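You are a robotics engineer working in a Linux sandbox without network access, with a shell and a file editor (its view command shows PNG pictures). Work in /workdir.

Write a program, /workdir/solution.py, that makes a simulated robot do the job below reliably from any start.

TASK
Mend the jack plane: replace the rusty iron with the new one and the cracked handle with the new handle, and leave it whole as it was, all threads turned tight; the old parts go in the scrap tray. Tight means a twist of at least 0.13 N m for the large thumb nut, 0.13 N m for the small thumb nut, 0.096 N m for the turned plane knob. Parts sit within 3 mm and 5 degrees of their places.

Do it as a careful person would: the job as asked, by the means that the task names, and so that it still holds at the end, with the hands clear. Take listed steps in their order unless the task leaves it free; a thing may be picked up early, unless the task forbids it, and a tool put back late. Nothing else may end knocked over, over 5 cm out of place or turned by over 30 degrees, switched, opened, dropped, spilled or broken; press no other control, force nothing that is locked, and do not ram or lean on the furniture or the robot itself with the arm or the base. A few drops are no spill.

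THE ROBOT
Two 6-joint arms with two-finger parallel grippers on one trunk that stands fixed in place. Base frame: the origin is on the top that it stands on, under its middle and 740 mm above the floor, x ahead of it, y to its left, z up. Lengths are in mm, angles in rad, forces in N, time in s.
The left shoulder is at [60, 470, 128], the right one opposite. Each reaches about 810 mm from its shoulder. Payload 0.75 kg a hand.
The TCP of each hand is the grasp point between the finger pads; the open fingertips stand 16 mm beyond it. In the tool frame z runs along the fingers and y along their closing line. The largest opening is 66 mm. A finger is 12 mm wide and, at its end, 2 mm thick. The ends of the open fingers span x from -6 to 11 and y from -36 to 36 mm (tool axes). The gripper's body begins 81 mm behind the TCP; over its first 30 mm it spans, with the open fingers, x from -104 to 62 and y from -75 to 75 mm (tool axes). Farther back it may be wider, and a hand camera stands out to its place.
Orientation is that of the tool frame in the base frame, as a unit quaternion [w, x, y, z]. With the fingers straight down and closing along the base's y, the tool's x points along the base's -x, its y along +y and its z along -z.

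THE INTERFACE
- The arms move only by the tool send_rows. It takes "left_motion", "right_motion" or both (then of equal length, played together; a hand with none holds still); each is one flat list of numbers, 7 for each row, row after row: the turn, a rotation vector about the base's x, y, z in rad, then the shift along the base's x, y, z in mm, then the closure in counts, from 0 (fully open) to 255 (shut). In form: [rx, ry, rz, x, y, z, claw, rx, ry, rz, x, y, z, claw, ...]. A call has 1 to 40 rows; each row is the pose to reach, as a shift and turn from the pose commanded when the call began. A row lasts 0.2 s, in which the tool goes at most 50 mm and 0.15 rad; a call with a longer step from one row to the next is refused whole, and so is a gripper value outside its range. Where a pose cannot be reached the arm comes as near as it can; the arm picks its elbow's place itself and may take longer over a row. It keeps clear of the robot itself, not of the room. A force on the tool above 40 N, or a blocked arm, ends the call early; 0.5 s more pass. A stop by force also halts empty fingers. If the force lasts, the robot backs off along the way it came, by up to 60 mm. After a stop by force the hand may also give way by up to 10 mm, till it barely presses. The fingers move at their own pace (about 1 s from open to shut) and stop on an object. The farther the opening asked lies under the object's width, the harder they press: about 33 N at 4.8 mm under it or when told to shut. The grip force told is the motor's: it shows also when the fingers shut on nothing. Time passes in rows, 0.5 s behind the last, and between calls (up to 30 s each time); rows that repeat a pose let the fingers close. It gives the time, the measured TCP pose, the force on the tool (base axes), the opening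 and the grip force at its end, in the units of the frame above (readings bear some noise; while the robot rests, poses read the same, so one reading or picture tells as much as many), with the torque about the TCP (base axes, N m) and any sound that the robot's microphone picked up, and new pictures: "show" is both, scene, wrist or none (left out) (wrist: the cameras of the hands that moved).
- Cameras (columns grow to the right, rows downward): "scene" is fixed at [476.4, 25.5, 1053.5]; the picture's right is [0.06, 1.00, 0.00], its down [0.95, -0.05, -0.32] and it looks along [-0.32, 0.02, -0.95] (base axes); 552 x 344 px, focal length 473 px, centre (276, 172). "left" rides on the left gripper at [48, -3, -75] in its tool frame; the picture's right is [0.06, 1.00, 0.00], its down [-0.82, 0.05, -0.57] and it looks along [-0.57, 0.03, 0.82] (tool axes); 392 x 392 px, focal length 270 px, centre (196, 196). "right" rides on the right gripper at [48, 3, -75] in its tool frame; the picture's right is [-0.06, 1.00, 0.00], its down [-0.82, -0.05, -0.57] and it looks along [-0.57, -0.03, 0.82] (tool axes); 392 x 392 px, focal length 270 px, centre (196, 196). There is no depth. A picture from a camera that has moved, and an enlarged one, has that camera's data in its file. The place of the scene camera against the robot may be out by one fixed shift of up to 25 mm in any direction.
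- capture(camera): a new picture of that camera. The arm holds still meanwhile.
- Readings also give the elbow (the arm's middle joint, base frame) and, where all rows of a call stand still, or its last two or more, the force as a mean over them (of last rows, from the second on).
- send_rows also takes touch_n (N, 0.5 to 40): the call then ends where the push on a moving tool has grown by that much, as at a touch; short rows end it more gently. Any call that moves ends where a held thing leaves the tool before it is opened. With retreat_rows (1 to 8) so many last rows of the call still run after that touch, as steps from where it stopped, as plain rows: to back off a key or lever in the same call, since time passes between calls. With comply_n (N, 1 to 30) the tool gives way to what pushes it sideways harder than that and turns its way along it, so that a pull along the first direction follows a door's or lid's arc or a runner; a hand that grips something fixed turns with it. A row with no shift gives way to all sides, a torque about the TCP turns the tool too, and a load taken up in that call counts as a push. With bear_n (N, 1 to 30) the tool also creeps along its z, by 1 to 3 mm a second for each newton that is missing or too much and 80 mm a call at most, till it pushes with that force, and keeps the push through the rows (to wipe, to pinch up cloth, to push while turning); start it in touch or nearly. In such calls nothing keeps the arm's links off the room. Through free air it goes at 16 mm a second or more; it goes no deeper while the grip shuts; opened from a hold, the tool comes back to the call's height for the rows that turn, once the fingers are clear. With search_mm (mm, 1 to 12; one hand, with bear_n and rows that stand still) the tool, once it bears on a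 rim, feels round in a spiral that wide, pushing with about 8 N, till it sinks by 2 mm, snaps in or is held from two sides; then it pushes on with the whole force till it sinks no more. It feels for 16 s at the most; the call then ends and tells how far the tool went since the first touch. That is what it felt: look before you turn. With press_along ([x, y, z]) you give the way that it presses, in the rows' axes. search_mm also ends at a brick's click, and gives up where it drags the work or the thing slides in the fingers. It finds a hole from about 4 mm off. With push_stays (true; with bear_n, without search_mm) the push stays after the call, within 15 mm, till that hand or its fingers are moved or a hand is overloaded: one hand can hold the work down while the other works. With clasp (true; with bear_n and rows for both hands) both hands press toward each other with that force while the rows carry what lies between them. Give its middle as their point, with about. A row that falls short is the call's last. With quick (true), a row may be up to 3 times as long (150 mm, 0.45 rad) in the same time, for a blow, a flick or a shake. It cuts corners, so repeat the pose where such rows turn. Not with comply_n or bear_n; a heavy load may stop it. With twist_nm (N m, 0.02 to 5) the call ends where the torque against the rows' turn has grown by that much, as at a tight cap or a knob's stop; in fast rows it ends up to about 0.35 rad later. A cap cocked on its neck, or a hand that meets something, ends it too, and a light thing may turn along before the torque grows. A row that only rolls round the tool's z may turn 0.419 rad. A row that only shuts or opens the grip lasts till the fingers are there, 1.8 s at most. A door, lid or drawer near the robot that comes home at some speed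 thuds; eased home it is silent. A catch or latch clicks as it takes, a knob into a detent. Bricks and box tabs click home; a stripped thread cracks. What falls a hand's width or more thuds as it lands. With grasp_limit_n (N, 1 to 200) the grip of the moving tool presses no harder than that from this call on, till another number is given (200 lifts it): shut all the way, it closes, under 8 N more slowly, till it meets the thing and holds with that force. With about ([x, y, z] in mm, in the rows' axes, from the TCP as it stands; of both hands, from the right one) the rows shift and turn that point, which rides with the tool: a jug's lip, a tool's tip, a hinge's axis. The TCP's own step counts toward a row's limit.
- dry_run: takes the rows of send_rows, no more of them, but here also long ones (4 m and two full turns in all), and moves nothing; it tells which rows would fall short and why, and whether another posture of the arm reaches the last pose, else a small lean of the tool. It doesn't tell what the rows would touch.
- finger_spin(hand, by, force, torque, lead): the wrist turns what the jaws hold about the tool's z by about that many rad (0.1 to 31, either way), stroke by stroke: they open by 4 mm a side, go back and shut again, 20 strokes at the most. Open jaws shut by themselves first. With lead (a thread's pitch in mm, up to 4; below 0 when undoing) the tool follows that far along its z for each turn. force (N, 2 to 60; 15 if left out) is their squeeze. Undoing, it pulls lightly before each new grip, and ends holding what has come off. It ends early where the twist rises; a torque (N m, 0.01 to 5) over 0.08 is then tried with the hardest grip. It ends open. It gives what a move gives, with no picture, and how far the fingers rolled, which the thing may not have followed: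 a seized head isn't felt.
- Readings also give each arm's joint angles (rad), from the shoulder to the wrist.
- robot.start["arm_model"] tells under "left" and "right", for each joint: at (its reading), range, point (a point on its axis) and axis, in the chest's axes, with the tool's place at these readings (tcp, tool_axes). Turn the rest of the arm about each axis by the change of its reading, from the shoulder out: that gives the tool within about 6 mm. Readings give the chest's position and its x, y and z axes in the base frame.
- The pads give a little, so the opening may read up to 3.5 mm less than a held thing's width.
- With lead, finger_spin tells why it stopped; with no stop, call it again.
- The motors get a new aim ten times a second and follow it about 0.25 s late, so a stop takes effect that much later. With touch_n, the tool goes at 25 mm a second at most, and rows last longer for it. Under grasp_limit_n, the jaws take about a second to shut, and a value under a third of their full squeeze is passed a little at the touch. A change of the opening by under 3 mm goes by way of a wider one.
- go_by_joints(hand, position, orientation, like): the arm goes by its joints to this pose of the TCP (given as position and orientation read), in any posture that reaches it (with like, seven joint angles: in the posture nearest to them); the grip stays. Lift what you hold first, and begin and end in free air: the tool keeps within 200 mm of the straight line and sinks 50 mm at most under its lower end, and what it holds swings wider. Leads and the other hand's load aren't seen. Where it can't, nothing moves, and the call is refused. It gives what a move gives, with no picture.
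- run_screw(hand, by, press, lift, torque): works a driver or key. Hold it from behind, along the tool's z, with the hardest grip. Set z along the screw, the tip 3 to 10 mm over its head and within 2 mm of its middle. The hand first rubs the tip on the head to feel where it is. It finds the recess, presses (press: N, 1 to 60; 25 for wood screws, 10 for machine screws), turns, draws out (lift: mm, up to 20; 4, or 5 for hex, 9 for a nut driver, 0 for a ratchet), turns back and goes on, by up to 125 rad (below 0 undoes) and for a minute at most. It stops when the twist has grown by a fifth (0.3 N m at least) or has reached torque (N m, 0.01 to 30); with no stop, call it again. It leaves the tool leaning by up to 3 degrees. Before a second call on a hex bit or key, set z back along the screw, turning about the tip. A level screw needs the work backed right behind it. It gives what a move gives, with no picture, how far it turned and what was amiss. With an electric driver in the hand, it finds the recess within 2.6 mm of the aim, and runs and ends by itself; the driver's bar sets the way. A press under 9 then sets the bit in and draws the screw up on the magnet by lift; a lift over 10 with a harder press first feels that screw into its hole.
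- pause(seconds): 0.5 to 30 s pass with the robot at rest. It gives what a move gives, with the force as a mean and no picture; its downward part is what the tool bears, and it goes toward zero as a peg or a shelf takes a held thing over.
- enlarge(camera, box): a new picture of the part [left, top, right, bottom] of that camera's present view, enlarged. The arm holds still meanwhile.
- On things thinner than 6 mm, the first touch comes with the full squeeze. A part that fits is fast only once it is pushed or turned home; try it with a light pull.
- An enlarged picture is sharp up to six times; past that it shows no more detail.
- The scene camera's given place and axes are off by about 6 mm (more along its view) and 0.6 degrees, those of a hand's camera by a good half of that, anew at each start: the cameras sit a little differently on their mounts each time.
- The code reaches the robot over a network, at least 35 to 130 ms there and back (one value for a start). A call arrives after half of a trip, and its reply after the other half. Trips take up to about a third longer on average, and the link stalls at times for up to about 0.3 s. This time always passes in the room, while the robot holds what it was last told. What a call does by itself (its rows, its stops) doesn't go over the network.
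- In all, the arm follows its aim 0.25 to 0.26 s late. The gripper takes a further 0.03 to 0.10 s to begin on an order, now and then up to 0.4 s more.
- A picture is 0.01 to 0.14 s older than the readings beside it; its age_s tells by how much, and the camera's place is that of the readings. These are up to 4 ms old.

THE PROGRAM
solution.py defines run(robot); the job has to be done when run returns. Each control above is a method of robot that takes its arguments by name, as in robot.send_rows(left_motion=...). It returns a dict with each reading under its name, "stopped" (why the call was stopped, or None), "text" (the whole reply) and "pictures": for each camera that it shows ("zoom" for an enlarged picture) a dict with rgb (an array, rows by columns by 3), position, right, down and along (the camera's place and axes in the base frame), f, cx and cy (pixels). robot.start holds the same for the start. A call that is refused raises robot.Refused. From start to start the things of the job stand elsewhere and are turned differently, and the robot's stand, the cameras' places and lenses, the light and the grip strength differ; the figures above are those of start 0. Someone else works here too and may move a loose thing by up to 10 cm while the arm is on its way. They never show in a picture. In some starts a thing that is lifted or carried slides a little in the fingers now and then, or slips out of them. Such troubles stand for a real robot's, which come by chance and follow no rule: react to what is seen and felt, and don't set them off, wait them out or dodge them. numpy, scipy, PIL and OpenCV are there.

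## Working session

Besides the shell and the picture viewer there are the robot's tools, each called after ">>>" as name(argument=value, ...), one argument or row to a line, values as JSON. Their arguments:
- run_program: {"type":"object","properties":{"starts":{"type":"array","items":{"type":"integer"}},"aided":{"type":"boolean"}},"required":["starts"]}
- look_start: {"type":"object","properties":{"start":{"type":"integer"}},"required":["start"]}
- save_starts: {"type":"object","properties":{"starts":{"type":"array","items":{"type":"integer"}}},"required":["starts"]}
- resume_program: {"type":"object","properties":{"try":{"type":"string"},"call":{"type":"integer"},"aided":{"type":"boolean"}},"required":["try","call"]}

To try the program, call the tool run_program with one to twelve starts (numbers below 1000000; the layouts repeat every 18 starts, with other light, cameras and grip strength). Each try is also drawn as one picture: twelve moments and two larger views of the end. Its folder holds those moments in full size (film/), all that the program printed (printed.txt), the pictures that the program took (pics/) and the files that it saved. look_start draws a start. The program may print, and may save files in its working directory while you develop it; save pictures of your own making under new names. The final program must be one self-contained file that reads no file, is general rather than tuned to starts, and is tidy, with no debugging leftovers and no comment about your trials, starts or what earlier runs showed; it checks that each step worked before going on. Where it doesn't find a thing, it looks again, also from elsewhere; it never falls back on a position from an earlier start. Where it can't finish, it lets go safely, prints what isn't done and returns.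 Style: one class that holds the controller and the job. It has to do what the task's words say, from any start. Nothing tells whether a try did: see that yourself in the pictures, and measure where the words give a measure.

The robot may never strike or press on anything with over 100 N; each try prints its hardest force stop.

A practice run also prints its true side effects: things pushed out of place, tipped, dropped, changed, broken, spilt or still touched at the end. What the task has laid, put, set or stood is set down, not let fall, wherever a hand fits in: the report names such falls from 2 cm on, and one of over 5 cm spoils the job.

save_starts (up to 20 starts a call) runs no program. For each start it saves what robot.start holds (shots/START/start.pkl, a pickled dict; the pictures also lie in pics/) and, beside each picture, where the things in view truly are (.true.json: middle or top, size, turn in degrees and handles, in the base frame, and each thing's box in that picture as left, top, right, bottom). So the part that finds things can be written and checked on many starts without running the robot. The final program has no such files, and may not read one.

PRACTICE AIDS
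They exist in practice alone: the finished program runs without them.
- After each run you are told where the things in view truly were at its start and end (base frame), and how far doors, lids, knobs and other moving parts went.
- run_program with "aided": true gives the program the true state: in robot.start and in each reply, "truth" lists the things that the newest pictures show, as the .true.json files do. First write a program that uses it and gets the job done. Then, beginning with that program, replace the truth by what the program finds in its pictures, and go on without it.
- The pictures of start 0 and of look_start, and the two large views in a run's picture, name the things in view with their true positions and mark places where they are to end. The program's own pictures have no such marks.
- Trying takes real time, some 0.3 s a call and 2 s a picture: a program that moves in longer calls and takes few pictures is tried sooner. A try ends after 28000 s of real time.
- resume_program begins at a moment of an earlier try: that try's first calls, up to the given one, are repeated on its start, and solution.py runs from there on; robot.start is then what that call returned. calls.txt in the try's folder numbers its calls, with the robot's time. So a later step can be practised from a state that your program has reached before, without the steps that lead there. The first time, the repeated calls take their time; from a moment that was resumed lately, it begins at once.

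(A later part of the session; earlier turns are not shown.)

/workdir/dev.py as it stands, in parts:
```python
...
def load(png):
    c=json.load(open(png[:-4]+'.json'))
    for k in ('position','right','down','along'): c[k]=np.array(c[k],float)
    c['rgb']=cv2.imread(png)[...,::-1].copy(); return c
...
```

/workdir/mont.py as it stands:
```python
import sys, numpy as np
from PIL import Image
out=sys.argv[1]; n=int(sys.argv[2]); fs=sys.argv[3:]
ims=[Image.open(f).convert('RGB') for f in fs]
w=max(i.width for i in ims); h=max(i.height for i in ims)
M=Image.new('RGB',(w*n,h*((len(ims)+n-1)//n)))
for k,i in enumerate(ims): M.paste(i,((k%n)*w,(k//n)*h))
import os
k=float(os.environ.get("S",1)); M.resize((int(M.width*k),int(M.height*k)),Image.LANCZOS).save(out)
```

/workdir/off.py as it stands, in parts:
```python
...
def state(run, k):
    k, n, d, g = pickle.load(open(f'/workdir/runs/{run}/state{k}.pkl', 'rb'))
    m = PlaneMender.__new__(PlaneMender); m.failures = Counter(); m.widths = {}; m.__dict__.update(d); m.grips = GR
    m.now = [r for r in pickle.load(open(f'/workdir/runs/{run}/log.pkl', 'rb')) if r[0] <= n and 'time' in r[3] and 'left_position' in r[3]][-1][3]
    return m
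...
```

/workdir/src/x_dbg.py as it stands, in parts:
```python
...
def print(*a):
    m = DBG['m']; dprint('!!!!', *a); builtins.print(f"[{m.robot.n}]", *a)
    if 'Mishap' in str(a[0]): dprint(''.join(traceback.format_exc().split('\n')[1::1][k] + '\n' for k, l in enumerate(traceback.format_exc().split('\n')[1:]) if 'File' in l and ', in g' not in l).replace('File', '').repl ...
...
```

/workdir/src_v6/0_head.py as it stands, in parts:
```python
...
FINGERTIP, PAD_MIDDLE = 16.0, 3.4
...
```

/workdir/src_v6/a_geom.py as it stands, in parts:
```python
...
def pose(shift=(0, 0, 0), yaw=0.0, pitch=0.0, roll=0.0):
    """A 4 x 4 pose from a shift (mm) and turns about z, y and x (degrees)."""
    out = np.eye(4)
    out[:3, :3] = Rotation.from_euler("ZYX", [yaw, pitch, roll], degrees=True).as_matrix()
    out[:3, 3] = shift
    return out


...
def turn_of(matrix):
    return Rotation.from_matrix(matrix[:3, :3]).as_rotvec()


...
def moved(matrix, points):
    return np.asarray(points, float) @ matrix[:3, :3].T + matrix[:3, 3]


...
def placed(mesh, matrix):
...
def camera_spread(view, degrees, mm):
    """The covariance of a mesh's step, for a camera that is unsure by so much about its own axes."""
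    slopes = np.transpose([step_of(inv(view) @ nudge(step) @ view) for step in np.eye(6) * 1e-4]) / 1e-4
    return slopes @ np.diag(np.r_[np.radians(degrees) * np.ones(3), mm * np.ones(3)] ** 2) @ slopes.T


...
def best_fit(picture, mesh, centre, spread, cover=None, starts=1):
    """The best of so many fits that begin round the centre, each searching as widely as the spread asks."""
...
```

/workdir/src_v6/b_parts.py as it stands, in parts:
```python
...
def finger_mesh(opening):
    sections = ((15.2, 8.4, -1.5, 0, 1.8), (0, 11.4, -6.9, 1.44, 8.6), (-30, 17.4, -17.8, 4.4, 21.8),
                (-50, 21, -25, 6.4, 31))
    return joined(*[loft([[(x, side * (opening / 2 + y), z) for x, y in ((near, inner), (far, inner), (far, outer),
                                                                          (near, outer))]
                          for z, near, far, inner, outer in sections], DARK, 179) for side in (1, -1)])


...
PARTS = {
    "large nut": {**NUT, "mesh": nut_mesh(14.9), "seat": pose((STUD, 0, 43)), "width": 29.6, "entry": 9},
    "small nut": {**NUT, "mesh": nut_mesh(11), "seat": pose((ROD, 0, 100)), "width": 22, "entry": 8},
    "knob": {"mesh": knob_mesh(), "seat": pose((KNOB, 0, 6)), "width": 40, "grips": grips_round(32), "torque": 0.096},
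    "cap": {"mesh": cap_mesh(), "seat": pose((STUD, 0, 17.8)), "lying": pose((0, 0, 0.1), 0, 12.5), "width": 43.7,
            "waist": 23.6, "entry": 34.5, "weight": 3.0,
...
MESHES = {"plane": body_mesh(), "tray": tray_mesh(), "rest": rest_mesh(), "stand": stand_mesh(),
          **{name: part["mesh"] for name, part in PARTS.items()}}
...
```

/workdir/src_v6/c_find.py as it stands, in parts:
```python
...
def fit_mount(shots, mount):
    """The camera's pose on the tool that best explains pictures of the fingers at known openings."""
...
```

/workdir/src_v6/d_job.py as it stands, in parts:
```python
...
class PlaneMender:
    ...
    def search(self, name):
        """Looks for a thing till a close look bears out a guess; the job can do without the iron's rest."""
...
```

>>> run_program(
  starts=[242,243,244,245,253,256,257,258,266,267,270,277],
)

```text
start 242: the program ran to its end; ended at 1573 s after 749 calls; force stops 0; side effects: none; picture: runs/054_start242/film.png
truly, at the start (base frame, mm): jack plane middle [135.0, 18.0, 54.0], turned 102.0 degrees; new iron middle [242.0, 252.0, 14.0], turned 69.0 degrees; lever cap middle [140.0, -4.0, 26.0], turned 102.0 degrees; new handle middle [275.0, -43.0, 47.0], turned 35.0 degrees; turned plane knob middle [160.0, -100.0, 32.0], turned 102.0 degrees; large thumb nut middle [139.0, 2.0, 50.0], turned 102.0 degrees; small thumb nut middle [116.0, 114.0, 107.0], turned 102.0 degrees; rusty iron middle [139.0, 1.0, 16.0], turned 102.0 degrees; cracked handle middle [116.0, 114.0, 53.0], turned 102.0 degrees; scrap top [210.0, -280.0, 4.0], turned 90.0 degrees; iron rest middle [214.0, 263.0, 6.0], turned 69.0 degrees; scrap tray middle [210.0, -280.0, 14.0], turned 90.0 degrees
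truly, at the end (base frame, mm): jack plane middle [133.0, 37.0, 54.0], turned 98.0 degrees; new iron middle [135.0, 19.0, 16.0], turned 98.0 degrees; lever cap middle [136.0, 13.0, 26.0], turned 98.0 degrees; new handle middle [120.0, 133.0, 53.0], turned 98.0 degrees; turned plane knob middle [150.0, -82.0, 32.0], turned 98.0 degrees; large thumb nut middle [135.0, 21.0, 50.0], turned 127.0 degrees; small thumb nut middle [119.0, 134.0, 107.0], turned -152.0 degrees; rusty iron middle [273.0, -283.0, 6.0], turned -90.0 degrees; cracked handle middle [210.0, -294.0, 51.0], turned -90.0 degrees; scrap top [209.0, -280.0, 4.0], turned 90.0 degrees; scrap tray middle [209.0, -280.0, 14.0], turned 90.0 degrees; iron rest middle [214.0, 263.0, 6.0], turned 69.0 degrees
The plane is mended.

start 243: the program ran to its end; ended at 1635 s after 778 calls; force stops 0; side effects: none; picture: runs/054_start243/film.png
truly, at the start (base frame, mm): jack plane middle [161.0, 48.0, 54.0], turned 75.0 degrees; new iron middle [186.0, 310.0, 14.0], turned 72.0 degrees; lever cap middle [155.0, 26.0, 26.0], turned 75.0 degrees; new handle middle [2.0, 132.0, 47.0], turned -26.0 degrees; turned plane knob middle [130.0, -68.0, 32.0], turned 75.0 degrees; large thumb nut middle [157.0, 33.0, 50.0], turned 75.0 degrees; small thumb nut middle [187.0, 143.0, 107.0], turned 75.0 degrees; cracked handle middle [187.0, 143.0, 53.0], turned 75.0 degrees; scrap top [160.0, -230.0, 4.0], turned 90.0 degrees; scrap tray middle [160.0, -230.0, 14.0], turned 90.0 degrees; iron rest middle [158.0, 319.0, 6.0], turned 72.0 degrees
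truly, at the end (base frame, mm): jack plane middle [161.0, 57.0, 54.0], turned 74.0 degrees; new iron middle [156.0, 40.0, 16.0], turned 74.0 degrees; lever cap middle [155.0, 34.0, 26.0], turned 74.0 degrees; new handle middle [189.0, 150.0, 53.0], turned 74.0 degrees; turned plane knob middle [128.0, -58.0, 32.0], turned 74.0 degrees; large thumb nut middle [157.0, 41.0, 50.0], turned 99.0 degrees; rusty iron middle [223.0, -229.0, 6.0], turned -90.0 degrees; cracked handle middle [117.0, -188.0, 51.0], turned 0.0 degrees; scrap top [160.0, -230.0, 4.0], turned 90.0 degrees; iron rest middle [158.0, 319.0, 6.0], turned 72.0 degrees; scrap tray middle [160.0, -230.0, 14.0], turned 90.0 degrees
The plane is mended.

start 244: the program ran to its end; ended at 1573 s after 715 calls; force stops 0; side effects: none; picture: runs/054_start244/film.png
truly, at the start (base frame, mm): jack plane middle [169.0, 76.0, 54.0], turned 87.0 degrees; new iron middle [267.0, 362.0, 14.0], turned 101.0 degrees; lever cap middle [168.0, 53.0, 26.0], turned 87.0 degrees; new handle middle [48.0, 234.0, 47.0], turned 34.0 degrees; turned plane knob middle [164.0, -44.0, 32.0], turned 87.0 degrees; large thumb nut middle [168.0, 60.0, 50.0], turned 87.0 degrees; small thumb nut middle [174.0, 174.0, 107.0], turned 87.0 degrees; rusty iron middle [168.0, 59.0, 16.0], turned 87.0 degrees; cracked handle middle [174.0, 174.0, 53.0], turned 87.0 degrees; iron rest middle [238.0, 356.0, 6.0], turned 101.0 degrees; scrap tray middle [160.0, -230.0, 14.0], turned 90.0 degrees
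truly, at the end (base frame, mm): jack plane middle [166.0, 83.0, 54.0], turned 85.0 degrees; new iron middle [164.0, 65.0, 16.0], turned 85.0 degrees; lever cap middle [164.0, 59.0, 26.0], turned 85.0 degrees; new handle middle [174.0, 180.0, 53.0], turned 85.0 degrees; turned plane knob middle [156.0, -37.0, 32.0], turned 85.0 degrees; large thumb nut middle [165.0, 67.0, 50.0], turned 156.0 degrees; small thumb nut middle [174.0, 180.0, 107.0], turned -163.0 degrees; rusty iron middle [208.0, -229.0, 6.0], turned -90.0 degrees; cracked handle middle [115.0, -242.0, 51.0], turned -180.0 degrees; scrap top [160.0, -230.0, 4.0], turned 90.0 degrees; iron rest middle [238.0, 356.0, 6.0], turned 101.0 degrees; scrap tray middle [160.0, -230.0, 14.0], turned 90.0 degrees
Mishap: the large nut is not where it was.
The plane is mended.

start 245: the program ran to its end; ended at 1851 s after 866 calls; force stops 0; side effects: none; picture: runs/054_start245/film.png
truly, at the start (base frame, mm): jack plane middle [150.0, 79.0, 54.0], turned 78.0 degrees; new iron middle [183.0, 350.0, 14.0], turned 108.0 degrees; lever cap middle [145.0, 57.0, 26.0], turned 78.0 degrees; new handle middle [20.0, 242.0, 47.0], turned -101.0 degrees; turned plane knob middle [125.0, -39.0, 32.0], turned 78.0 degrees; large thumb nut middle [147.0, 63.0, 50.0], turned 78.0 degrees; small thumb nut middle [171.0, 174.0, 107.0], turned 78.0 degrees; rusty iron middle [147.0, 62.0, 16.0], turned 78.0 degrees; cracked handle middle [171.0, 174.0, 53.0], turned 78.0 degrees; scrap top [160.0, -230.0, 4.0], turned 90.0 degrees; iron rest middle [155.0, 341.0, 6.0], turned 108.0 degrees; scrap tray middle [160.0, -230.0, 14.0], turned 90.0 degrees
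truly, at the end (base frame, mm): jack plane middle [118.0, 94.0, 54.0], turned 67.0 degrees; new iron middle [112.0, 78.0, 16.0], turned 67.0 degrees; lever cap middle [110.0, 72.0, 26.0], turned 67.0 degrees; new handle middle [157.0, 184.0, 53.0], turned 67.0 degrees; turned plane knob middle [71.0, -17.0, 32.0], turned 67.0 degrees; large thumb nut middle [112.0, 79.0, 50.0], turned 94.0 degrees; small thumb nut middle [157.0, 184.0, 107.0], turned -113.0 degrees; rusty iron middle [223.0, -227.0, 6.0], turned 90.0 degrees; cracked handle middle [157.0, -244.0, 51.0], turned -90.0 degrees; scrap top [160.0, -230.0, 4.0], turned 90.0 degrees; iron rest middle [155.0, 341.0, 6.0], turned 108.0 degrees; scrap tray middle [160.0, -230.0, 14.0], turned 90.0 degrees
Mishap: the plane is not where it was.
Mishap: there is no room to turn the knob.
Mishap: there is no room to turn the knob.
Mishap: there is no room to turn the knob.
Mishap: there is no room to turn the knob.
Mishap: there is no room to turn the knob.
Mishap: there is no room to turn the knob.
Mishap: there is no room to turn the knob.
Not done: screw on knob, screw on large nut.

start 253: the program ran to its end; ended at 1650 s after 812 calls; force stops 0; side effects: none; picture: runs/054_start253/film.png
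truly, at the start (base frame, mm): jack plane middle [103.0, 66.0, 54.0], turned 95.0 degrees; new iron middle [254.0, 254.0, 14.0], turned 120.0 degrees; lever cap middle [105.0, 43.0, 26.0], turned 95.0 degrees; new handle middle [218.0, 258.0, 28.0], turned -143.0 degrees; turned plane knob middle [113.0, -54.0, 32.0], turned 95.0 degrees; large thumb nut middle [104.0, 50.0, 50.0], turned 95.0 degrees; small thumb nut middle [95.0, 163.0, 107.0], turned 95.0 degrees; rusty iron middle [104.0, 49.0, 16.0], turned 95.0 degrees; cracked handle middle [95.0, 163.0, 53.0], turned 95.0 degrees; iron rest middle [228.0, 239.0, 6.0], turned 120.0 degrees; scrap tray middle [160.0, -230.0, 14.0], turned 90.0 degrees
truly, at the end (base frame, mm): jack plane middle [101.0, 74.0, 54.0], turned 94.0 degrees; new iron middle [102.0, 56.0, 15.0], turned 95.0 degrees; lever cap middle [103.0, 50.0, 26.0], turned 95.0 degrees; new handle middle [93.0, 171.0, 53.0], turned 95.0 degrees; turned plane knob middle [110.0, -46.0, 32.0], turned 94.0 degrees; large thumb nut middle [102.0, 58.0, 50.0], turned 80.0 degrees; small thumb nut middle [93.0, 171.0, 107.0], turned -166.0 degrees; rusty iron middle [223.0, -228.0, 6.0], turned -90.0 degrees; cracked handle middle [119.0, -190.0, 51.0], turned 0.0 degrees; scrap top [160.0, -230.0, 4.0], turned 90.0 degrees; iron rest middle [228.0, 239.0, 6.0], turned 120.0 degrees; scrap tray middle [160.0, -230.0, 14.0], turned 90.0 degrees
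The plane is mended.

start 256: the program ran to its end; ended at 1573 s after 760 calls; force stops 0; side effects: none; picture: runs/054_start256/film.png
truly, at the start (base frame, mm): jack plane middle [154.0, 81.0, 54.0], turned 73.0 degrees; new iron middle [241.0, 388.0, 14.0], turned 96.0 degrees; lever cap middle [148.0, 59.0, 26.0], turned 73.0 degrees; new handle middle [-23.0, 178.0, 47.0], turned 81.0 degrees; turned plane knob middle [120.0, -34.0, 32.0], turned 73.0 degrees; large thumb nut middle [149.0, 65.0, 50.0], turned 73.0 degrees; small thumb nut middle [182.0, 174.0, 107.0], turned 73.0 degrees; rusty iron middle [149.0, 65.0, 16.0], turned 73.0 degrees; cracked handle middle [182.0, 174.0, 53.0], turned 73.0 degrees; scrap top [160.0, -230.0, 4.0], turned 90.0 degrees; scrap tray middle [160.0, -230.0, 14.0], turned 90.0 degrees
truly, at the end (base frame, mm): jack plane middle [154.0, 90.0, 54.0], turned 72.0 degrees; new iron middle [148.0, 75.0, 16.0], turned 71.0 degrees; lever cap middle [146.0, 68.0, 26.0], turned 71.0 degrees; new handle middle [184.0, 183.0, 53.0], turned 71.0 degrees; turned plane knob middle [116.0, -24.0, 32.0], turned 72.0 degrees; large thumb nut middle [149.0, 75.0, 50.0], turned 127.0 degrees; small thumb nut middle [185.0, 183.0, 107.0], turned -177.0 degrees; rusty iron middle [222.0, -231.0, 6.0], turned 90.0 degrees; cracked handle middle [160.0, -244.0, 51.0], turned 90.0 degrees; scrap top [160.0, -230.0, 4.0], turned 90.0 degrees; iron rest middle [211.0, 385.0, 6.0], turned 96.0 degrees; scrap tray middle [160.0, -230.0, 14.0], turned 90.0 degrees
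The plane is mended.

start 257: the program ran to its end; ended at 1578 s after 776 calls; force stops 0; side effects: none; picture: runs/054_start257/film.png
truly, at the start (base frame, mm): jack plane middle [136.0, 35.0, 54.0], turned 94.0 degrees; new iron middle [227.0, 298.0, 14.0], turned 101.0 degrees; lever cap middle [137.0, 12.0, 26.0], turned 94.0 degrees; new handle middle [39.0, 89.0, 47.0], turned 176.0 degrees; turned plane knob middle [143.0, -85.0, 32.0], turned 94.0 degrees; large thumb nut middle [137.0, 19.0, 50.0], turned 94.0 degrees; small thumb nut middle [130.0, 132.0, 107.0], turned 94.0 degrees; rusty iron middle [137.0, 18.0, 16.0], turned 94.0 degrees; cracked handle middle [130.0, 132.0, 53.0], turned 94.0 degrees; scrap top [160.0, -230.0, 4.0], turned 90.0 degrees; iron rest middle [197.0, 293.0, 6.0], turned 101.0 degrees; scrap tray middle [160.0, -230.0, 14.0], turned 90.0 degrees
truly, at the end (base frame, mm): jack plane middle [132.0, 49.0, 54.0], turned 92.0 degrees; new iron middle [132.0, 32.0, 16.0], turned 92.0 degrees; lever cap middle [133.0, 26.0, 26.0], turned 92.0 degrees; new handle middle [130.0, 147.0, 53.0], turned 91.0 degrees; turned plane knob middle [136.0, -71.0, 32.0], turned 92.0 degrees; large thumb nut middle [133.0, 33.0, 50.0], turned 156.0 degrees; small thumb nut middle [130.0, 147.0, 107.0], turned 80.0 degrees; rusty iron middle [99.0, -231.0, 6.0], turned 90.0 degrees; cracked handle middle [204.0, -189.0, 51.0], turned 0.0 degrees; scrap top [159.0, -230.0, 4.0], turned 90.0 degrees; iron rest middle [197.0, 293.0, 6.0], turned 101.0 degrees; scrap tray middle [159.0, -230.0, 14.0], turned 90.0 degrees
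The plane is mended.

start 258: the program ran to its end; ended at 1559 s after 785 calls; force stops 0; side effects: none; picture: runs/054_start258/film.png
truly, at the start (base frame, mm): jack plane middle [133.0, 35.0, 54.0], turned 104.0 degrees; new iron middle [266.0, 297.0, 14.0], turned 75.0 degrees; lever cap middle [138.0, 13.0, 26.0], turned 104.0 degrees; new handle middle [269.0, 170.0, 47.0], turned -165.0 degrees; turned plane knob middle [161.0, -82.0, 32.0], turned 104.0 degrees; large thumb nut middle [137.0, 19.0, 50.0], turned 104.0 degrees; small thumb nut middle [110.0, 130.0, 107.0], turned 104.0 degrees; rusty iron middle [137.0, 18.0, 16.0], turned 104.0 degrees; cracked handle middle [110.0, 130.0, 53.0], turned 104.0 degrees; scrap top [160.0, -230.0, 4.0], turned 90.0 degrees; iron rest middle [237.0, 305.0, 6.0], turned 75.0 degrees; scrap tray middle [160.0, -230.0, 14.0], turned 90.0 degrees
truly, at the end (base frame, mm): jack plane middle [128.0, 43.0, 54.0], turned 103.0 degrees; new iron middle [132.0, 26.0, 15.0], turned 103.0 degrees; lever cap middle [133.0, 21.0, 26.0], turned 104.0 degrees; new handle middle [105.0, 138.0, 53.0], turned 103.0 degrees; turned plane knob middle [156.0, -73.0, 32.0], turned 103.0 degrees; large thumb nut middle [132.0, 28.0, 50.0], turned 128.0 degrees; small thumb nut middle [105.0, 139.0, 107.0], turned 41.0 degrees; rusty iron middle [222.0, -231.0, 6.0], turned 90.0 degrees; cracked handle middle [160.0, -244.0, 51.0], turned -90.0 degrees; scrap top [160.0, -230.0, 4.0], turned 90.0 degrees; iron rest middle [237.0, 305.0, 6.0], turned 75.0 degrees; scrap tray middle [160.0, -230.0, 14.0], turned 90.0 degrees
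The plane is mended.

start 266: the program ran to its end; ended at 1906 s after 951 calls; force stops 0; side effects: none; picture: runs/054_start266/film.png
truly, at the start (base frame, mm): jack plane middle [109.0, 36.0, 54.0], turned 99.0 degrees; new iron middle [103.0, 286.0, 14.0], turned 112.0 degrees; lever cap middle [113.0, 14.0, 26.0], turned 99.0 degrees; new handle middle [240.0, 95.0, 47.0], turned 114.0 degrees; turned plane knob middle [128.0, -82.0, 32.0], turned 99.0 degrees; large thumb nut middle [112.0, 20.0, 50.0], turned 99.0 degrees; small thumb nut middle [94.0, 133.0, 107.0], turned 99.0 degrees; rusty iron middle [112.0, 20.0, 16.0], turned 99.0 degrees; cracked handle middle [94.0, 133.0, 53.0], turned 99.0 degrees; scrap top [160.0, -230.0, 4.0], turned 90.0 degrees; scrap tray middle [160.0, -230.0, 14.0], turned 90.0 degrees; iron rest middle [76.0, 274.0, 6.0], turned 112.0 degrees
truly, at the end (base frame, mm): jack plane middle [107.0, 47.0, 54.0], turned 100.0 degrees; new iron middle [111.0, 30.0, 15.0], turned 100.0 degrees; lever cap middle [112.0, 24.0, 26.0], turned 100.0 degrees; new handle middle [90.0, 143.0, 53.0], turned 100.0 degrees; turned plane knob middle [128.0, -71.0, 32.0], turned 100.0 degrees; large thumb nut middle [110.0, 31.0, 50.0], turned 25.0 degrees; small thumb nut middle [91.0, 143.0, 107.0], turned -146.0 degrees; rusty iron middle [220.0, -226.0, 6.0], turned -90.0 degrees; cracked handle middle [161.0, -245.0, 51.0], turned -90.0 degrees; scrap top [160.0, -230.0, 4.0], turned 90.0 degrees; scrap tray middle [160.0, -230.0, 14.0], turned 90.0 degrees; iron rest middle [76.0, 274.0, 6.0], turned 112.0 degrees
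Mishap: the left arm stopped in row 10 (left hand): the held thing left the tool; the commanded pose is now the measured one.
Mishap: the new handle is not where it was.
The plane is mended.

start 267: the program ran to its end; ended at 1720 s after 823 calls; force stops 0; side effects: none; picture: runs/054_start267/film.png
truly, at the start (base frame, mm): jack plane middle [139.0, 92.0, 54.0], turned 78.0 degrees; new iron middle [262.0, 336.0, 14.0], turned 89.0 degrees; lever cap middle [135.0, 70.0, 26.0], turned 78.0 degrees; new handle middle [91.0, 114.0, 30.0], turned 141.0 degrees; turned plane knob middle [115.0, -26.0, 32.0], turned 78.0 degrees; large thumb nut middle [136.0, 76.0, 50.0], turned 78.0 degrees; small thumb nut middle [159.0, 188.0, 107.0], turned 78.0 degrees; rusty iron middle [136.0, 75.0, 16.0], turned 78.0 degrees; cracked handle middle [159.0, 188.0, 53.0], turned 78.0 degrees; iron rest middle [232.0, 336.0, 6.0], turned 89.0 degrees; scrap tray middle [160.0, -230.0, 14.0], turned 90.0 degrees
truly, at the end (base frame, mm): jack plane middle [137.0, 104.0, 54.0], turned 75.0 degrees; new iron middle [133.0, 87.0, 15.0], turned 75.0 degrees; lever cap middle [131.0, 82.0, 26.0], turned 75.0 degrees; new handle middle [161.0, 199.0, 53.0], turned 75.0 degrees; turned plane knob middle [106.0, -12.0, 32.0], turned 75.0 degrees; large thumb nut middle [133.0, 89.0, 50.0], turned 141.0 degrees; small thumb nut middle [162.0, 199.0, 107.0], turned -32.0 degrees; rusty iron middle [99.0, -228.0, 6.0], turned 89.0 degrees; cracked handle middle [207.0, -187.0, 51.0], turned 0.0 degrees; scrap top [160.0, -230.0, 4.0], turned 90.0 degrees; iron rest middle [232.0, 336.0, 6.0], turned 89.0 degrees; scrap tray middle [160.0, -230.0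, 14.0], turned 90.0 degrees
The plane is mended.

start 270: the program ran to its end; ended at 1489 s after 720 calls; force stops 0; side effects: none; picture: runs/054_start270/film.png
truly, at the start (base frame, mm): jack plane middle [164.0, -20.0, 54.0], turned 113.0 degrees; new iron middle [243.0, 322.0, 14.0], turned 75.0 degrees; lever cap middle [173.0, -41.0, 26.0], turned 113.0 degrees; new handle middle [52.0, 199.0, 47.0], turned -3.0 degrees; turned plane knob middle [212.0, -130.0, 32.0], turned 113.0 degrees; large thumb nut middle [171.0, -35.0, 50.0], turned 113.0 degrees; small thumb nut middle [126.0, 70.0, 107.0], turned 113.0 degrees; rusty iron middle [171.0, -35.0, 16.0], turned 113.0 degrees; cracked handle middle [126.0, 70.0, 53.0], turned 113.0 degrees; scrap tray middle [210.0, -280.0, 14.0], turned 90.0 degrees; iron rest middle [214.0, 330.0, 6.0], turned 75.0 degrees
truly, at the end (base frame, mm): jack plane middle [163.0, -23.0, 54.0], turned 110.0 degrees; new iron middle [169.0, -40.0, 15.0], turned 110.0 degrees; lever cap middle [171.0, -44.0, 26.0], turned 110.0 degrees; new handle middle [129.0, 69.0, 53.0], turned 110.0 degrees; turned plane knob middle [204.0, -136.0, 32.0], turned 110.0 degrees; large thumb nut middle [169.0, -38.0, 50.0], turned -143.0 degrees; small thumb nut middle [130.0, 69.0, 107.0], turned 124.0 degrees; rusty iron middle [151.0, -281.0, 6.0], turned 90.0 degrees; cracked handle middle [253.0, -239.0, 51.0], turned -180.0 degrees; scrap top [211.0, -280.0, 4.0], turned 90.0 degrees; iron rest middle [214.0, 330.0, 6.0], turned 75.0 degrees; scrap tray middle [211.0, -280.0, 14.0], turned 90.0 degrees
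The plane is mended.

start 277: the program ran to its end; ended at 1509 s after 738 calls; force stops 0; side effects: none; picture: runs/054_start277/film.png
truly, at the start (base frame, mm): jack plane middle [111.0, -23.0, 54.0], turned -94.0 degrees; new iron middle [36.0, -264.0, 14.0], turned -114.0 degrees; lever cap middle [113.0, -1.0, 26.0], turned -94.0 degrees; new handle middle [208.0, -319.0, 47.0], turned 31.0 degrees; turned plane knob middle [120.0, 96.0, 32.0], turned -94.0 degrees; large thumb nut middle [113.0, -7.0, 50.0], turned -94.0 degrees; small thumb nut middle [104.0, -121.0, 107.0], turned -94.0 degrees; rusty iron middle [113.0, -7.0, 16.0], turned -94.0 degrees; cracked handle middle [104.0, -121.0, 53.0], turned -94.0 degrees; scrap top [40.0, 230.0, 4.0], turned -90.0 degrees; plane leaflet middle [333.0, 23.0, 133.0], turned -90.0 degrees; scrap tray middle [40.0, 230.0, 14.0], turned -90.0 degrees; iron rest middle [63.0, -277.0, 6.0], turned -114.0 degrees
truly, at the end (base frame, mm): jack plane middle [109.0, -36.0, 54.0], turned -95.0 degrees; new iron middle [111.0, -19.0, 16.0], turned -95.0 degrees; lever cap middle [112.0, -12.0, 26.0], turned -95.0 degrees; new handle middle [100.0, -133.0, 53.0], turned -96.0 degrees; turned plane knob middle [121.0, 84.0, 32.0], turned -95.0 degrees; large thumb nut middle [111.0, -20.0, 50.0], turned -95.0 degrees; small thumb nut middle [100.0, -133.0, 107.0], turned -174.0 degrees; rusty iron middle [-23.0, 231.0, 6.0], turned -90.0 degrees; cracked handle middle [39.0, 244.0, 51.0], turned 90.0 degrees; scrap top [40.0, 230.0, 4.0], turned -90.0 degrees; iron rest middle [63.0, -277.0, 6.0], turned -114.0 degrees
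Mishap: the right arm stopped in row 1 (right hand): the held thing left the tool; the commanded pose is now the measured one.
The plane is mended.
```

```bash
cd /workdir; ls runs/054_start245/pics | grep png | wc -l; tail -42 runs/054_start245/calls.txt | cut -c1-150; python3 - <<'E'
import glob,json
fs=sorted(glob.glob('runs/054_start245/pics/*.json'),key=lambda f:int(f.split('/')[-1].split('_')[0]))
out=[]
for f in fs:
    j=json.load(open(f)); j=j.get('camera',j)
    if 'position' in j and j['position'][2]>290 : out.append(f.split('/')[-1][:-5]+str([round(v) for v in j['position']]))
print(' '.join(out))
E
```

```text
200
825 1752.2 s send_rows
826 1753.6 s send_rows
827 1756.2 s send_rows
828 1757.0 s send_rows
829 1759.7 s send_rows
830 1762.0 s send_rows
831 1762.7 s send_rows
832 1767.4 s send_rows
833 1768.2 s send_rows
834 1775.8 s send_rows
835 1776.6 s send_rows
836 1778.0 s send_rows
837 1780.6 s send_rows
838 1781.3 s send_rows
839 1783.8 s send_rows
840 1786.0 s send_rows
841 1786.8 s send_rows
842 1791.8 s send_rows
843 1792.6 s send_rows
844 1797.4 s send_rows
845 1798.2 s send_rows
846 1799.6 s send_rows
847 1803.4 s send_rows
848 1804.2 s send_rows
849 1806.7 s send_rows
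850 1808.9 s send_rows
851 1809.7 s send_rows
852 1814.7 s send_rows
853 1815.5 s send_rows
854 1820.7 s send_rows
855 1821.5 s send_rows
856 1822.9 s send_rows
857 1825.5 s send_rows
858 1826.3 s send_rows
859 1828.9 s send_rows
860 1831.2 s send_rows
861 1832.0 s send_rows
862 1836.6 s send_rows
863 1837.4 s send_rows
864 1845.1 s send_rows
865 1845.8 s send_rows
866 1850.9 s send_rows
000_left[255, 285, 416] 000_scene[591, -292, 1351] 000_right[253, -468, 401] 005_left[258, 429, 397] 007_left[258, 429, 397] 009_left[258, 429, 397] 014_right[258, -428, 395] 016_right[258, -429, 395] 019_right[258, -428, 395] 023_left[302, 361, 393] 025_left[264, 71, 389] 029_left[220, 236, 392] 032_left[329, 146, 394] 034_left[337, 332, 393] 041_right[302, -362, 390] 043_right[265, -71, 391] 047_right[219, -236, 392] 050_right[329, -149, 393] 052_right[338, -334, 390] 070_left[203, 169, 293] 091_left[112, 301, 292] 100_left[86, 349, 291] 287_left[153, 197, 369] 289_left[121, 204, 360] 291_left[217, 145, 330] 293_left[215, 37, 307] 867_left[123, 218, 372] 870_left[121, 200, 293] 877_left[224, 160, 370] 887_left[23, 155, 370] 890_left[39, 146, 292] 898_left[121, 218, 372] 901_left[121, 198, 295] 908_left[224, 162, 370] 911_left[209, 150, 291] 918_left[22, 157, 372] 921_left[40, 145, 292]
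```

View /workdir/runs/054_start245/film.png

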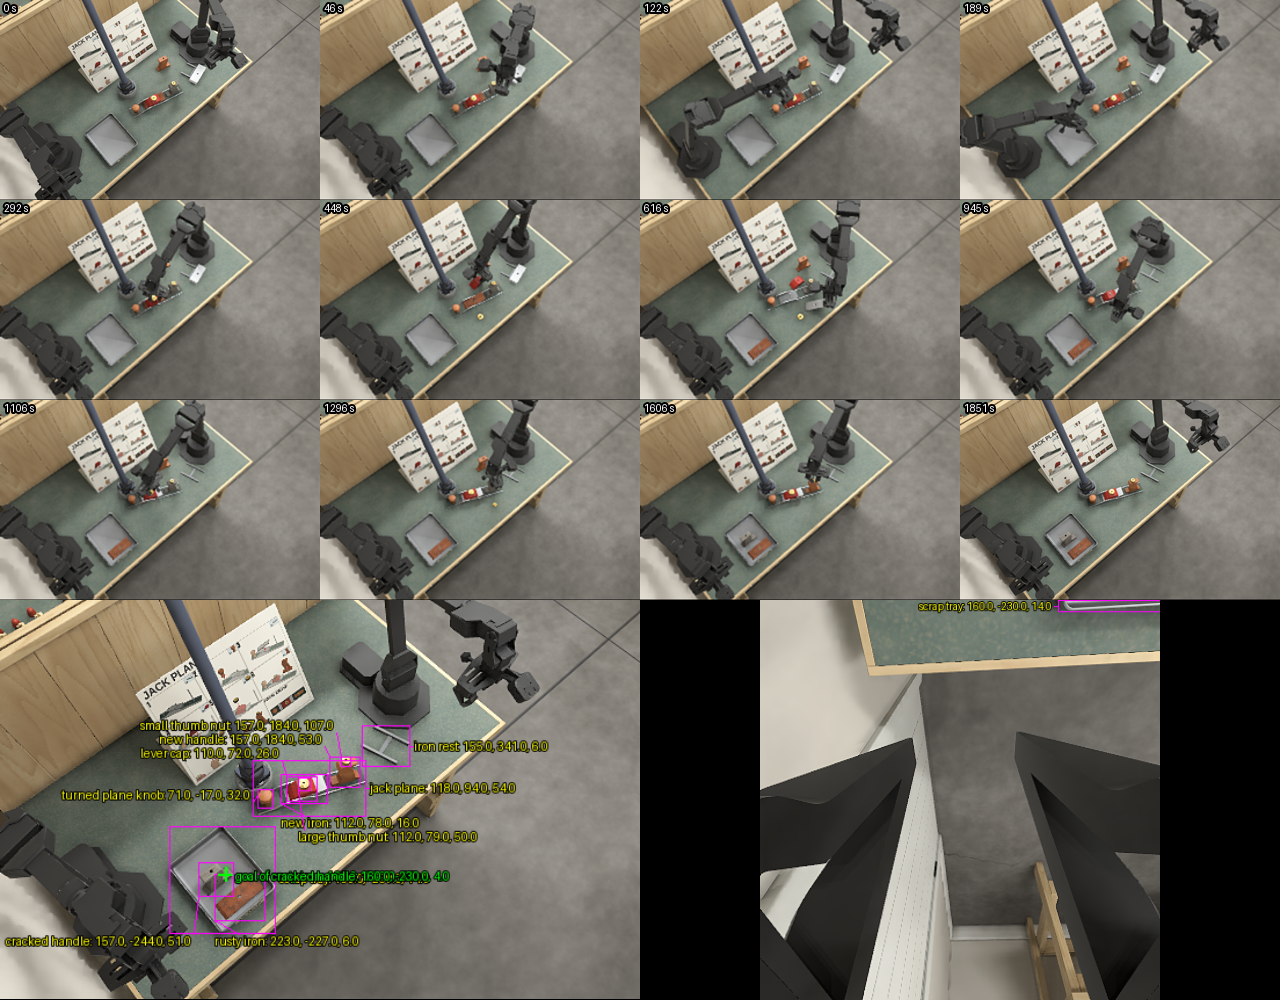

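```bash
cd /workdir && F=$(ls runs/054_start245/pics/*.png | awk -F/ '{n=$NF+0; if(n>=215 && n<=289) print}'); echo $F | sed 's/runs.054_start245.pics.//g'; S=0.6 python3 mont.py m.jpg 6 $F $(ls runs/054_start243/pics/*.png | tail -1); grep -n " 5[89][0-9]\.\| 6[012][0-9]\." runs/054_start245/calls.txt | cut -d: -f2 | awk '{printf "%s:%s ",$1,$2}'
```

```text
216_right.png 219_right.png 226_right.png 228_right.png 237_right.png 241_left.png 243_left.png 246_left.png 255_left.png 257_left.png 267_left.png 270_left.png 272_left.png 274_left.png 280_left.png 282_left.png 287_left.png 289_left.png
241:580.0 242:580.8 243:583.9 244:584.7 245:587.3 246:588.7 247:592.1 248:592.9 249:595.8 250:596.5 251:601.3 252:602.1 253:606.7 254:607.4 255:616.3 256:617.1 257:620.8 258:622.2 259:623.6 260:625.0 261:626.4 262:627.8 263:629.7 
```

View /workdir/m.jpg

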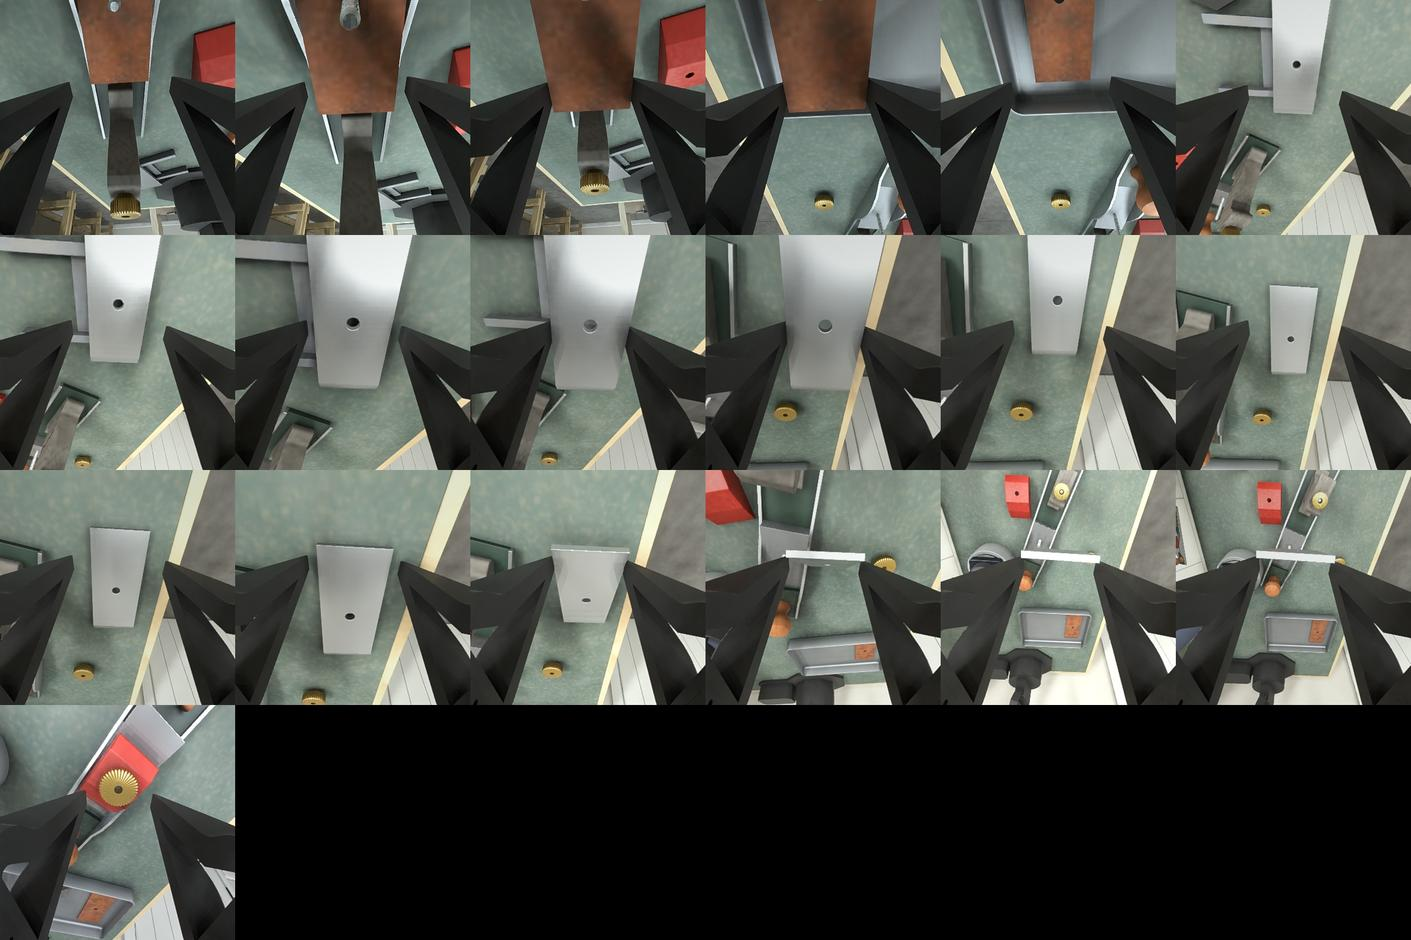

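```bash
cd /workdir && F=$(ls runs/054_start245/pics/*.png | awk -F/ '{n=$NF+0; if(n>=291 && n<=375) print}' | head -23); echo $F | sed 's/runs.054_start245.pics.//g'; S=0.5 python3 mont.py m.jpg 8 $F $(ls runs/054_start243/pics/*.png | tail -4 | head -1); python3 - <<'E'
import glob,re
for f in sorted(glob.glob('runs/0[345]*/log.txt')):
    n=int(re.search(r'start(\d+)',f)[1]); L=open(f).read().split('==== ')
    for s in L:
        if s.startswith('6 fit new iron'):
            T=[re.sub(r' +',' ',l.split('new iron')[1]) for l in s.split('\n') if '] take ' in l]
            if len(T)>1 or n%18==11: print(f[5:17],n%18,[[round(float(v)) for v in t.strip(' []').split()] for t in T],'MISHAP'*('Mishap' in s), [l.split('grip')[1].split(']')[0] for l in s.split('\n') if ' grip ' in l][:1])
E
```

```text
291_left.png 293_left.png 296_left.png 309_left.png 312_left.png 314_left.png 317_left.png 328_left.png 330_left.png 332_left.png 346_left.png 348_left.png 353_left.png 358_left.png 363_left.png 367_left.png 371_right.png 375_right.png
031_start137 11 [[4, 0, 10], [-44, 0, 11]]  [' [0.1 0.3 0. ']
031_start138 12 [[-17, 0, 15], [51, -1, 9]]  [' [ 0.1 -0.1 -0. ']
031_start140 14 [[3, 0, 11], [-44, 0, 16]]  [' [0.1 0.9 0.2']
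031_start142 16 [[4, 0, 10], [-45, -1, 10]]  [' [-0.5  0.4 -0.7']
031_start147 3 [[4, 0, 10], [-44, 1, 11]]  [' [0.2 0.6 0.3']
033_start155 11 [[4, 0, 10], [-44, 0, 10]]  [' [-0.2  0.7 -0.1']
033_start160 16 [[3, 0, 11], [-45, 0, 12]]  [' [-0.3  0.3 -0.3']
035_start163 1 [[-44, 0, 10], [-44, 0, 12]] MISHAP [' [ 0.1  0.4 -0.1']
035_start165 3 [[4, 0, 10], [-45, -1, 10]]  [' [-0.2 -0.1 -0.3']
035_start169 7 [[48, 0, 0], [-44, 0, 16]]  [' [-0.   0.7  0. ']
035_start172 10 [[51, 0, 11], [50, 1, 15]] MISHAP [' [ -1.1 -10.5   0.8']
035_start173 11 [[3, -1, 14], [-44, 0, 11]]  [' [-0.1  0.4  0.1']
040_start174 12 [[-17, 0, 16], [51, 0, 10]]  [' [0.2 0.1 0.1']
040_start176 14 [[4, 0, 12], [-44, 0, 16]]  [' [-0.2  0.9 -0.2']
040_start177 15 [[50, 0, 11], [3, 0, 10], [51, 0, 10]] MISHAP [' [ 0.3 -0.7  0.1']
040_start178 16 [[3, 0, 10], [-45, 0, 10]]  [' [-0.1  0.4  0.1']
040_start187 7 [[3, 1, 11], [-44, 0, 10]]  [' [-0.1 -4.7 -0.1']
041_start192 12 [[-17, 0, 15], [51, 0, 11], [-45, 0, 12]] MISHAP [' [-0. -0. -0.']
041_start194 14 [[4, 0, 11], [-45, 0, 11], [-45, 0, 10]] MISHAP [' [0.4 0.4 0.1']
041_start196 16 [[3, 0, 11], [-44, 0, 10]]  [' [-0.2  0.3  0.1']
041_start197 17 [[51, 0, 11], [48, 1, 4]] MISHAP [' [-1.   0.9 -0.7']
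045_start209 11 [[4, 0, 11], [-44, 0, 11]]  [' [0.1 0.3 0.2']
045_start210 12 [[4, 0, 16], [-44, 0, 10]]  [' [0.1 0.3 0. ']
045_start212 14 [[4, 0, 11], [-44, 0, 16], [51, 0, 16], [-45, -1, 5]] MISHAP [' [-0.3 -1.2 -0.2']
045_start214 16 [[3, 0, 9], [-45, 0, 11]]  [' [-0.5  0.4 -0.3']
046_start212 14 [[51, 0, 16], [-44, 0, 14]]  [' [ 0.2  0.6 -0.1']
048_start230 14 [[4, 0, 10], [-44, 0, 10]]  [' [ 0.1  0.8 -0.3']
051_start246 12 [[2, 1, 10], [-43, 0, 14]] MISHAP [' [-0.2  0.6 -0.2']
051_start248 14 [[4, 0, 11], [-44, 0, 10]] MISHAP [' [ 0.1  0.8 -0.1']
051_start250 16 [[4, -1, 11], [-45, -1, 11]] MISHAP [' [-0.7  0.1 -0.3']
052_start246 12 [[4, 0, 10], [-44, 0, 15]] MISHAP [' [ 0.1  0.5 -0.4']
052_start248 14 [[4, 0, 11], [-44, 0, 10]] MISHAP [' [0.  0.8 0.1']
052_start250 16 [[4, 0, 11], [-44, -1, 10]] MISHAP [' [-0.6  0.6 -0.6']
053_start251 17 [[51, 0, 10], [-44, 0, 11]] MISHAP [' [ 0.1 -0.7  0.1']
```

View /workdir/m.jpg

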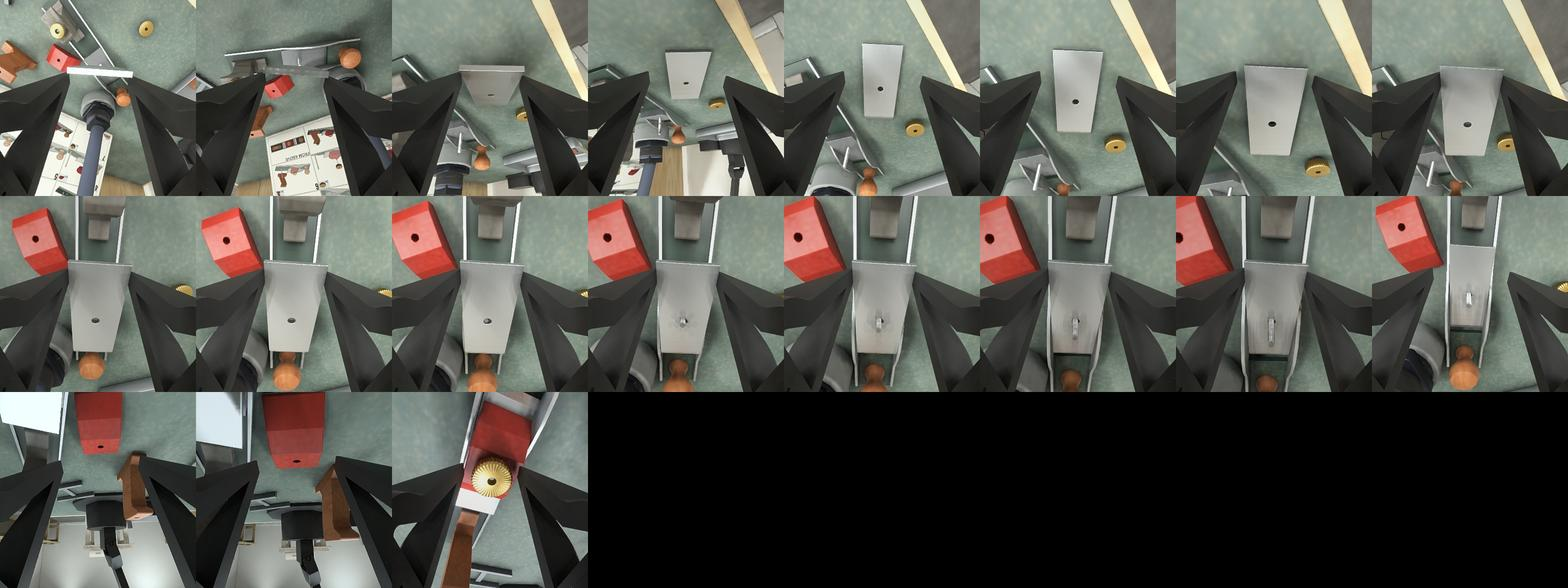

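```bash
cd /workdir && cat > t_m.py <<'E'
from off import *
def pic(run,n,h='left'):
    f=f'runs/{run}/pics/{n:03d}_{h}'; j=json.load(open(f+'.json')); j=j.get('camera',j)
    return dict(rgb=np.array(Image.open(f+'.png').convert('RGB')),f=j['f'],cx=j['cx'],cy=j['cy'],hand=h)
run='054_start245'; m=state('053_start251',3)
mount,sh=fit_mount([(pic(run,n),w) for n,w in ((5,20),(7,42),(9,66))],m.mounts['left']); print(sh)
name='new iron'; G=[inv(g) for g,c in PARTS[name]['grips'] if c==2]; grip=[g for g in G if g[0,3]<0][0]
def cov(w): return placed(finger_mesh(w),inv(mount))
spread=camera_spread(grip,(0.7,2,0.7),np.array((1.2,.3,1.2)))
for n in (274,317):
    v,s,_=best_fit(pic(run,n),MESHES[name],inv(mount)@grip,camera_spread(grip,(0.5,0.5,0.7),np.array((2,2,3))),cov(60),30)
    print(n,round(s,2),'tips in iron frame',moved(inv(mount@v),(PAD_MIDDLE,0,FINGERTIP)),np.degrees(turn_of(inv(grip)@mount@v)))
for n in (280,282,287,296,328,330,346):
    p=pic(run,n); out=[]
    for st,k in ((1,1),(20,16)):
        v,s,_=best_fit(p,MESHES[name],inv(mount)@grip,k*spread,cov(46.5),st); out.append(f'{s:.2f}@{np.degrees(turn_of(mount@v@inv(grip)))[1]:.0f}')
    out.append('|'); t=time.time()
    for a in (-75,-60,-45,-30,-15,15,30,45,60,75):
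        g=pose((PAD_MIDDLE,0,FINGERTIP),pitch=a)@pose((-PAD_MIDDLE,0,-FINGERTIP))@grip
        v,s,_=best_fit(p,MESHES[name],inv(mount)@g,9*camera_spread(g,(0.7,2,0.7),np.array((1.2,.3,1.2))),cov(46.5),8); out.append(f'{s:.2f}@{np.degrees(turn_of(mount@v@inv(grip)))[1]:.0f}')
    print(n,*out,round(time.time()-t,1))
E
python3 t_m.py
```

```text
1.0
274 0.89 tips in iron frame [47.27 -0.21  0.98] [ 0.39  0.34 -0.13]
317 0.9 tips in iron frame [49.41  0.19  0.67] [0.1  0.39 0.18]
280 0.39@-4 0.99@20 | 0.60@-73 0.59@-73 0.39@-52 0.40@-37 0.40@-15 0.99@20 0.99@20 0.58@34 0.63@68 0.67@68 0.4
282 0.38@-5 0.56@-11 | 0.64@-78 0.64@-74 0.37@-40 0.40@-25 0.51@-11 0.50@7 0.49@39 0.56@54 0.99@65 0.99@68 0.4
287 0.68@7 0.67@10 | 0.64@-81 0.60@-72 0.44@-59 0.45@-29 0.41@-9 0.68@11 0.62@13 0.62@31 1.00@64 0.98@67 0.3
296 0.32@3 0.52@-8 | 0.68@-84 0.51@-72 0.44@-44 0.52@-18 0.53@-15 0.48@22 0.85@39 0.85@39 0.61@48 0.97@69 0.4
328 0.80@0 0.85@-0 | 0.62@-83 0.59@-71 0.38@-52 0.48@-20 0.85@-0 0.85@-0 0.54@3 0.29@46 0.65@68 0.67@68 0.4
330 0.85@-1 0.87@-1 | 0.57@-77 0.60@-74 0.36@-41 0.43@-21 0.63@-4 0.85@-1 0.55@21 0.39@23 0.67@68 0.67@68 0.3
346 0.85@-2 0.82@-2 | 0.58@-79 0.58@-77 0.51@-34 0.52@-16 0.80@-2 0.81@-2 0.53@20 0.28@28 0.64@68 0.65@68 0.3
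```

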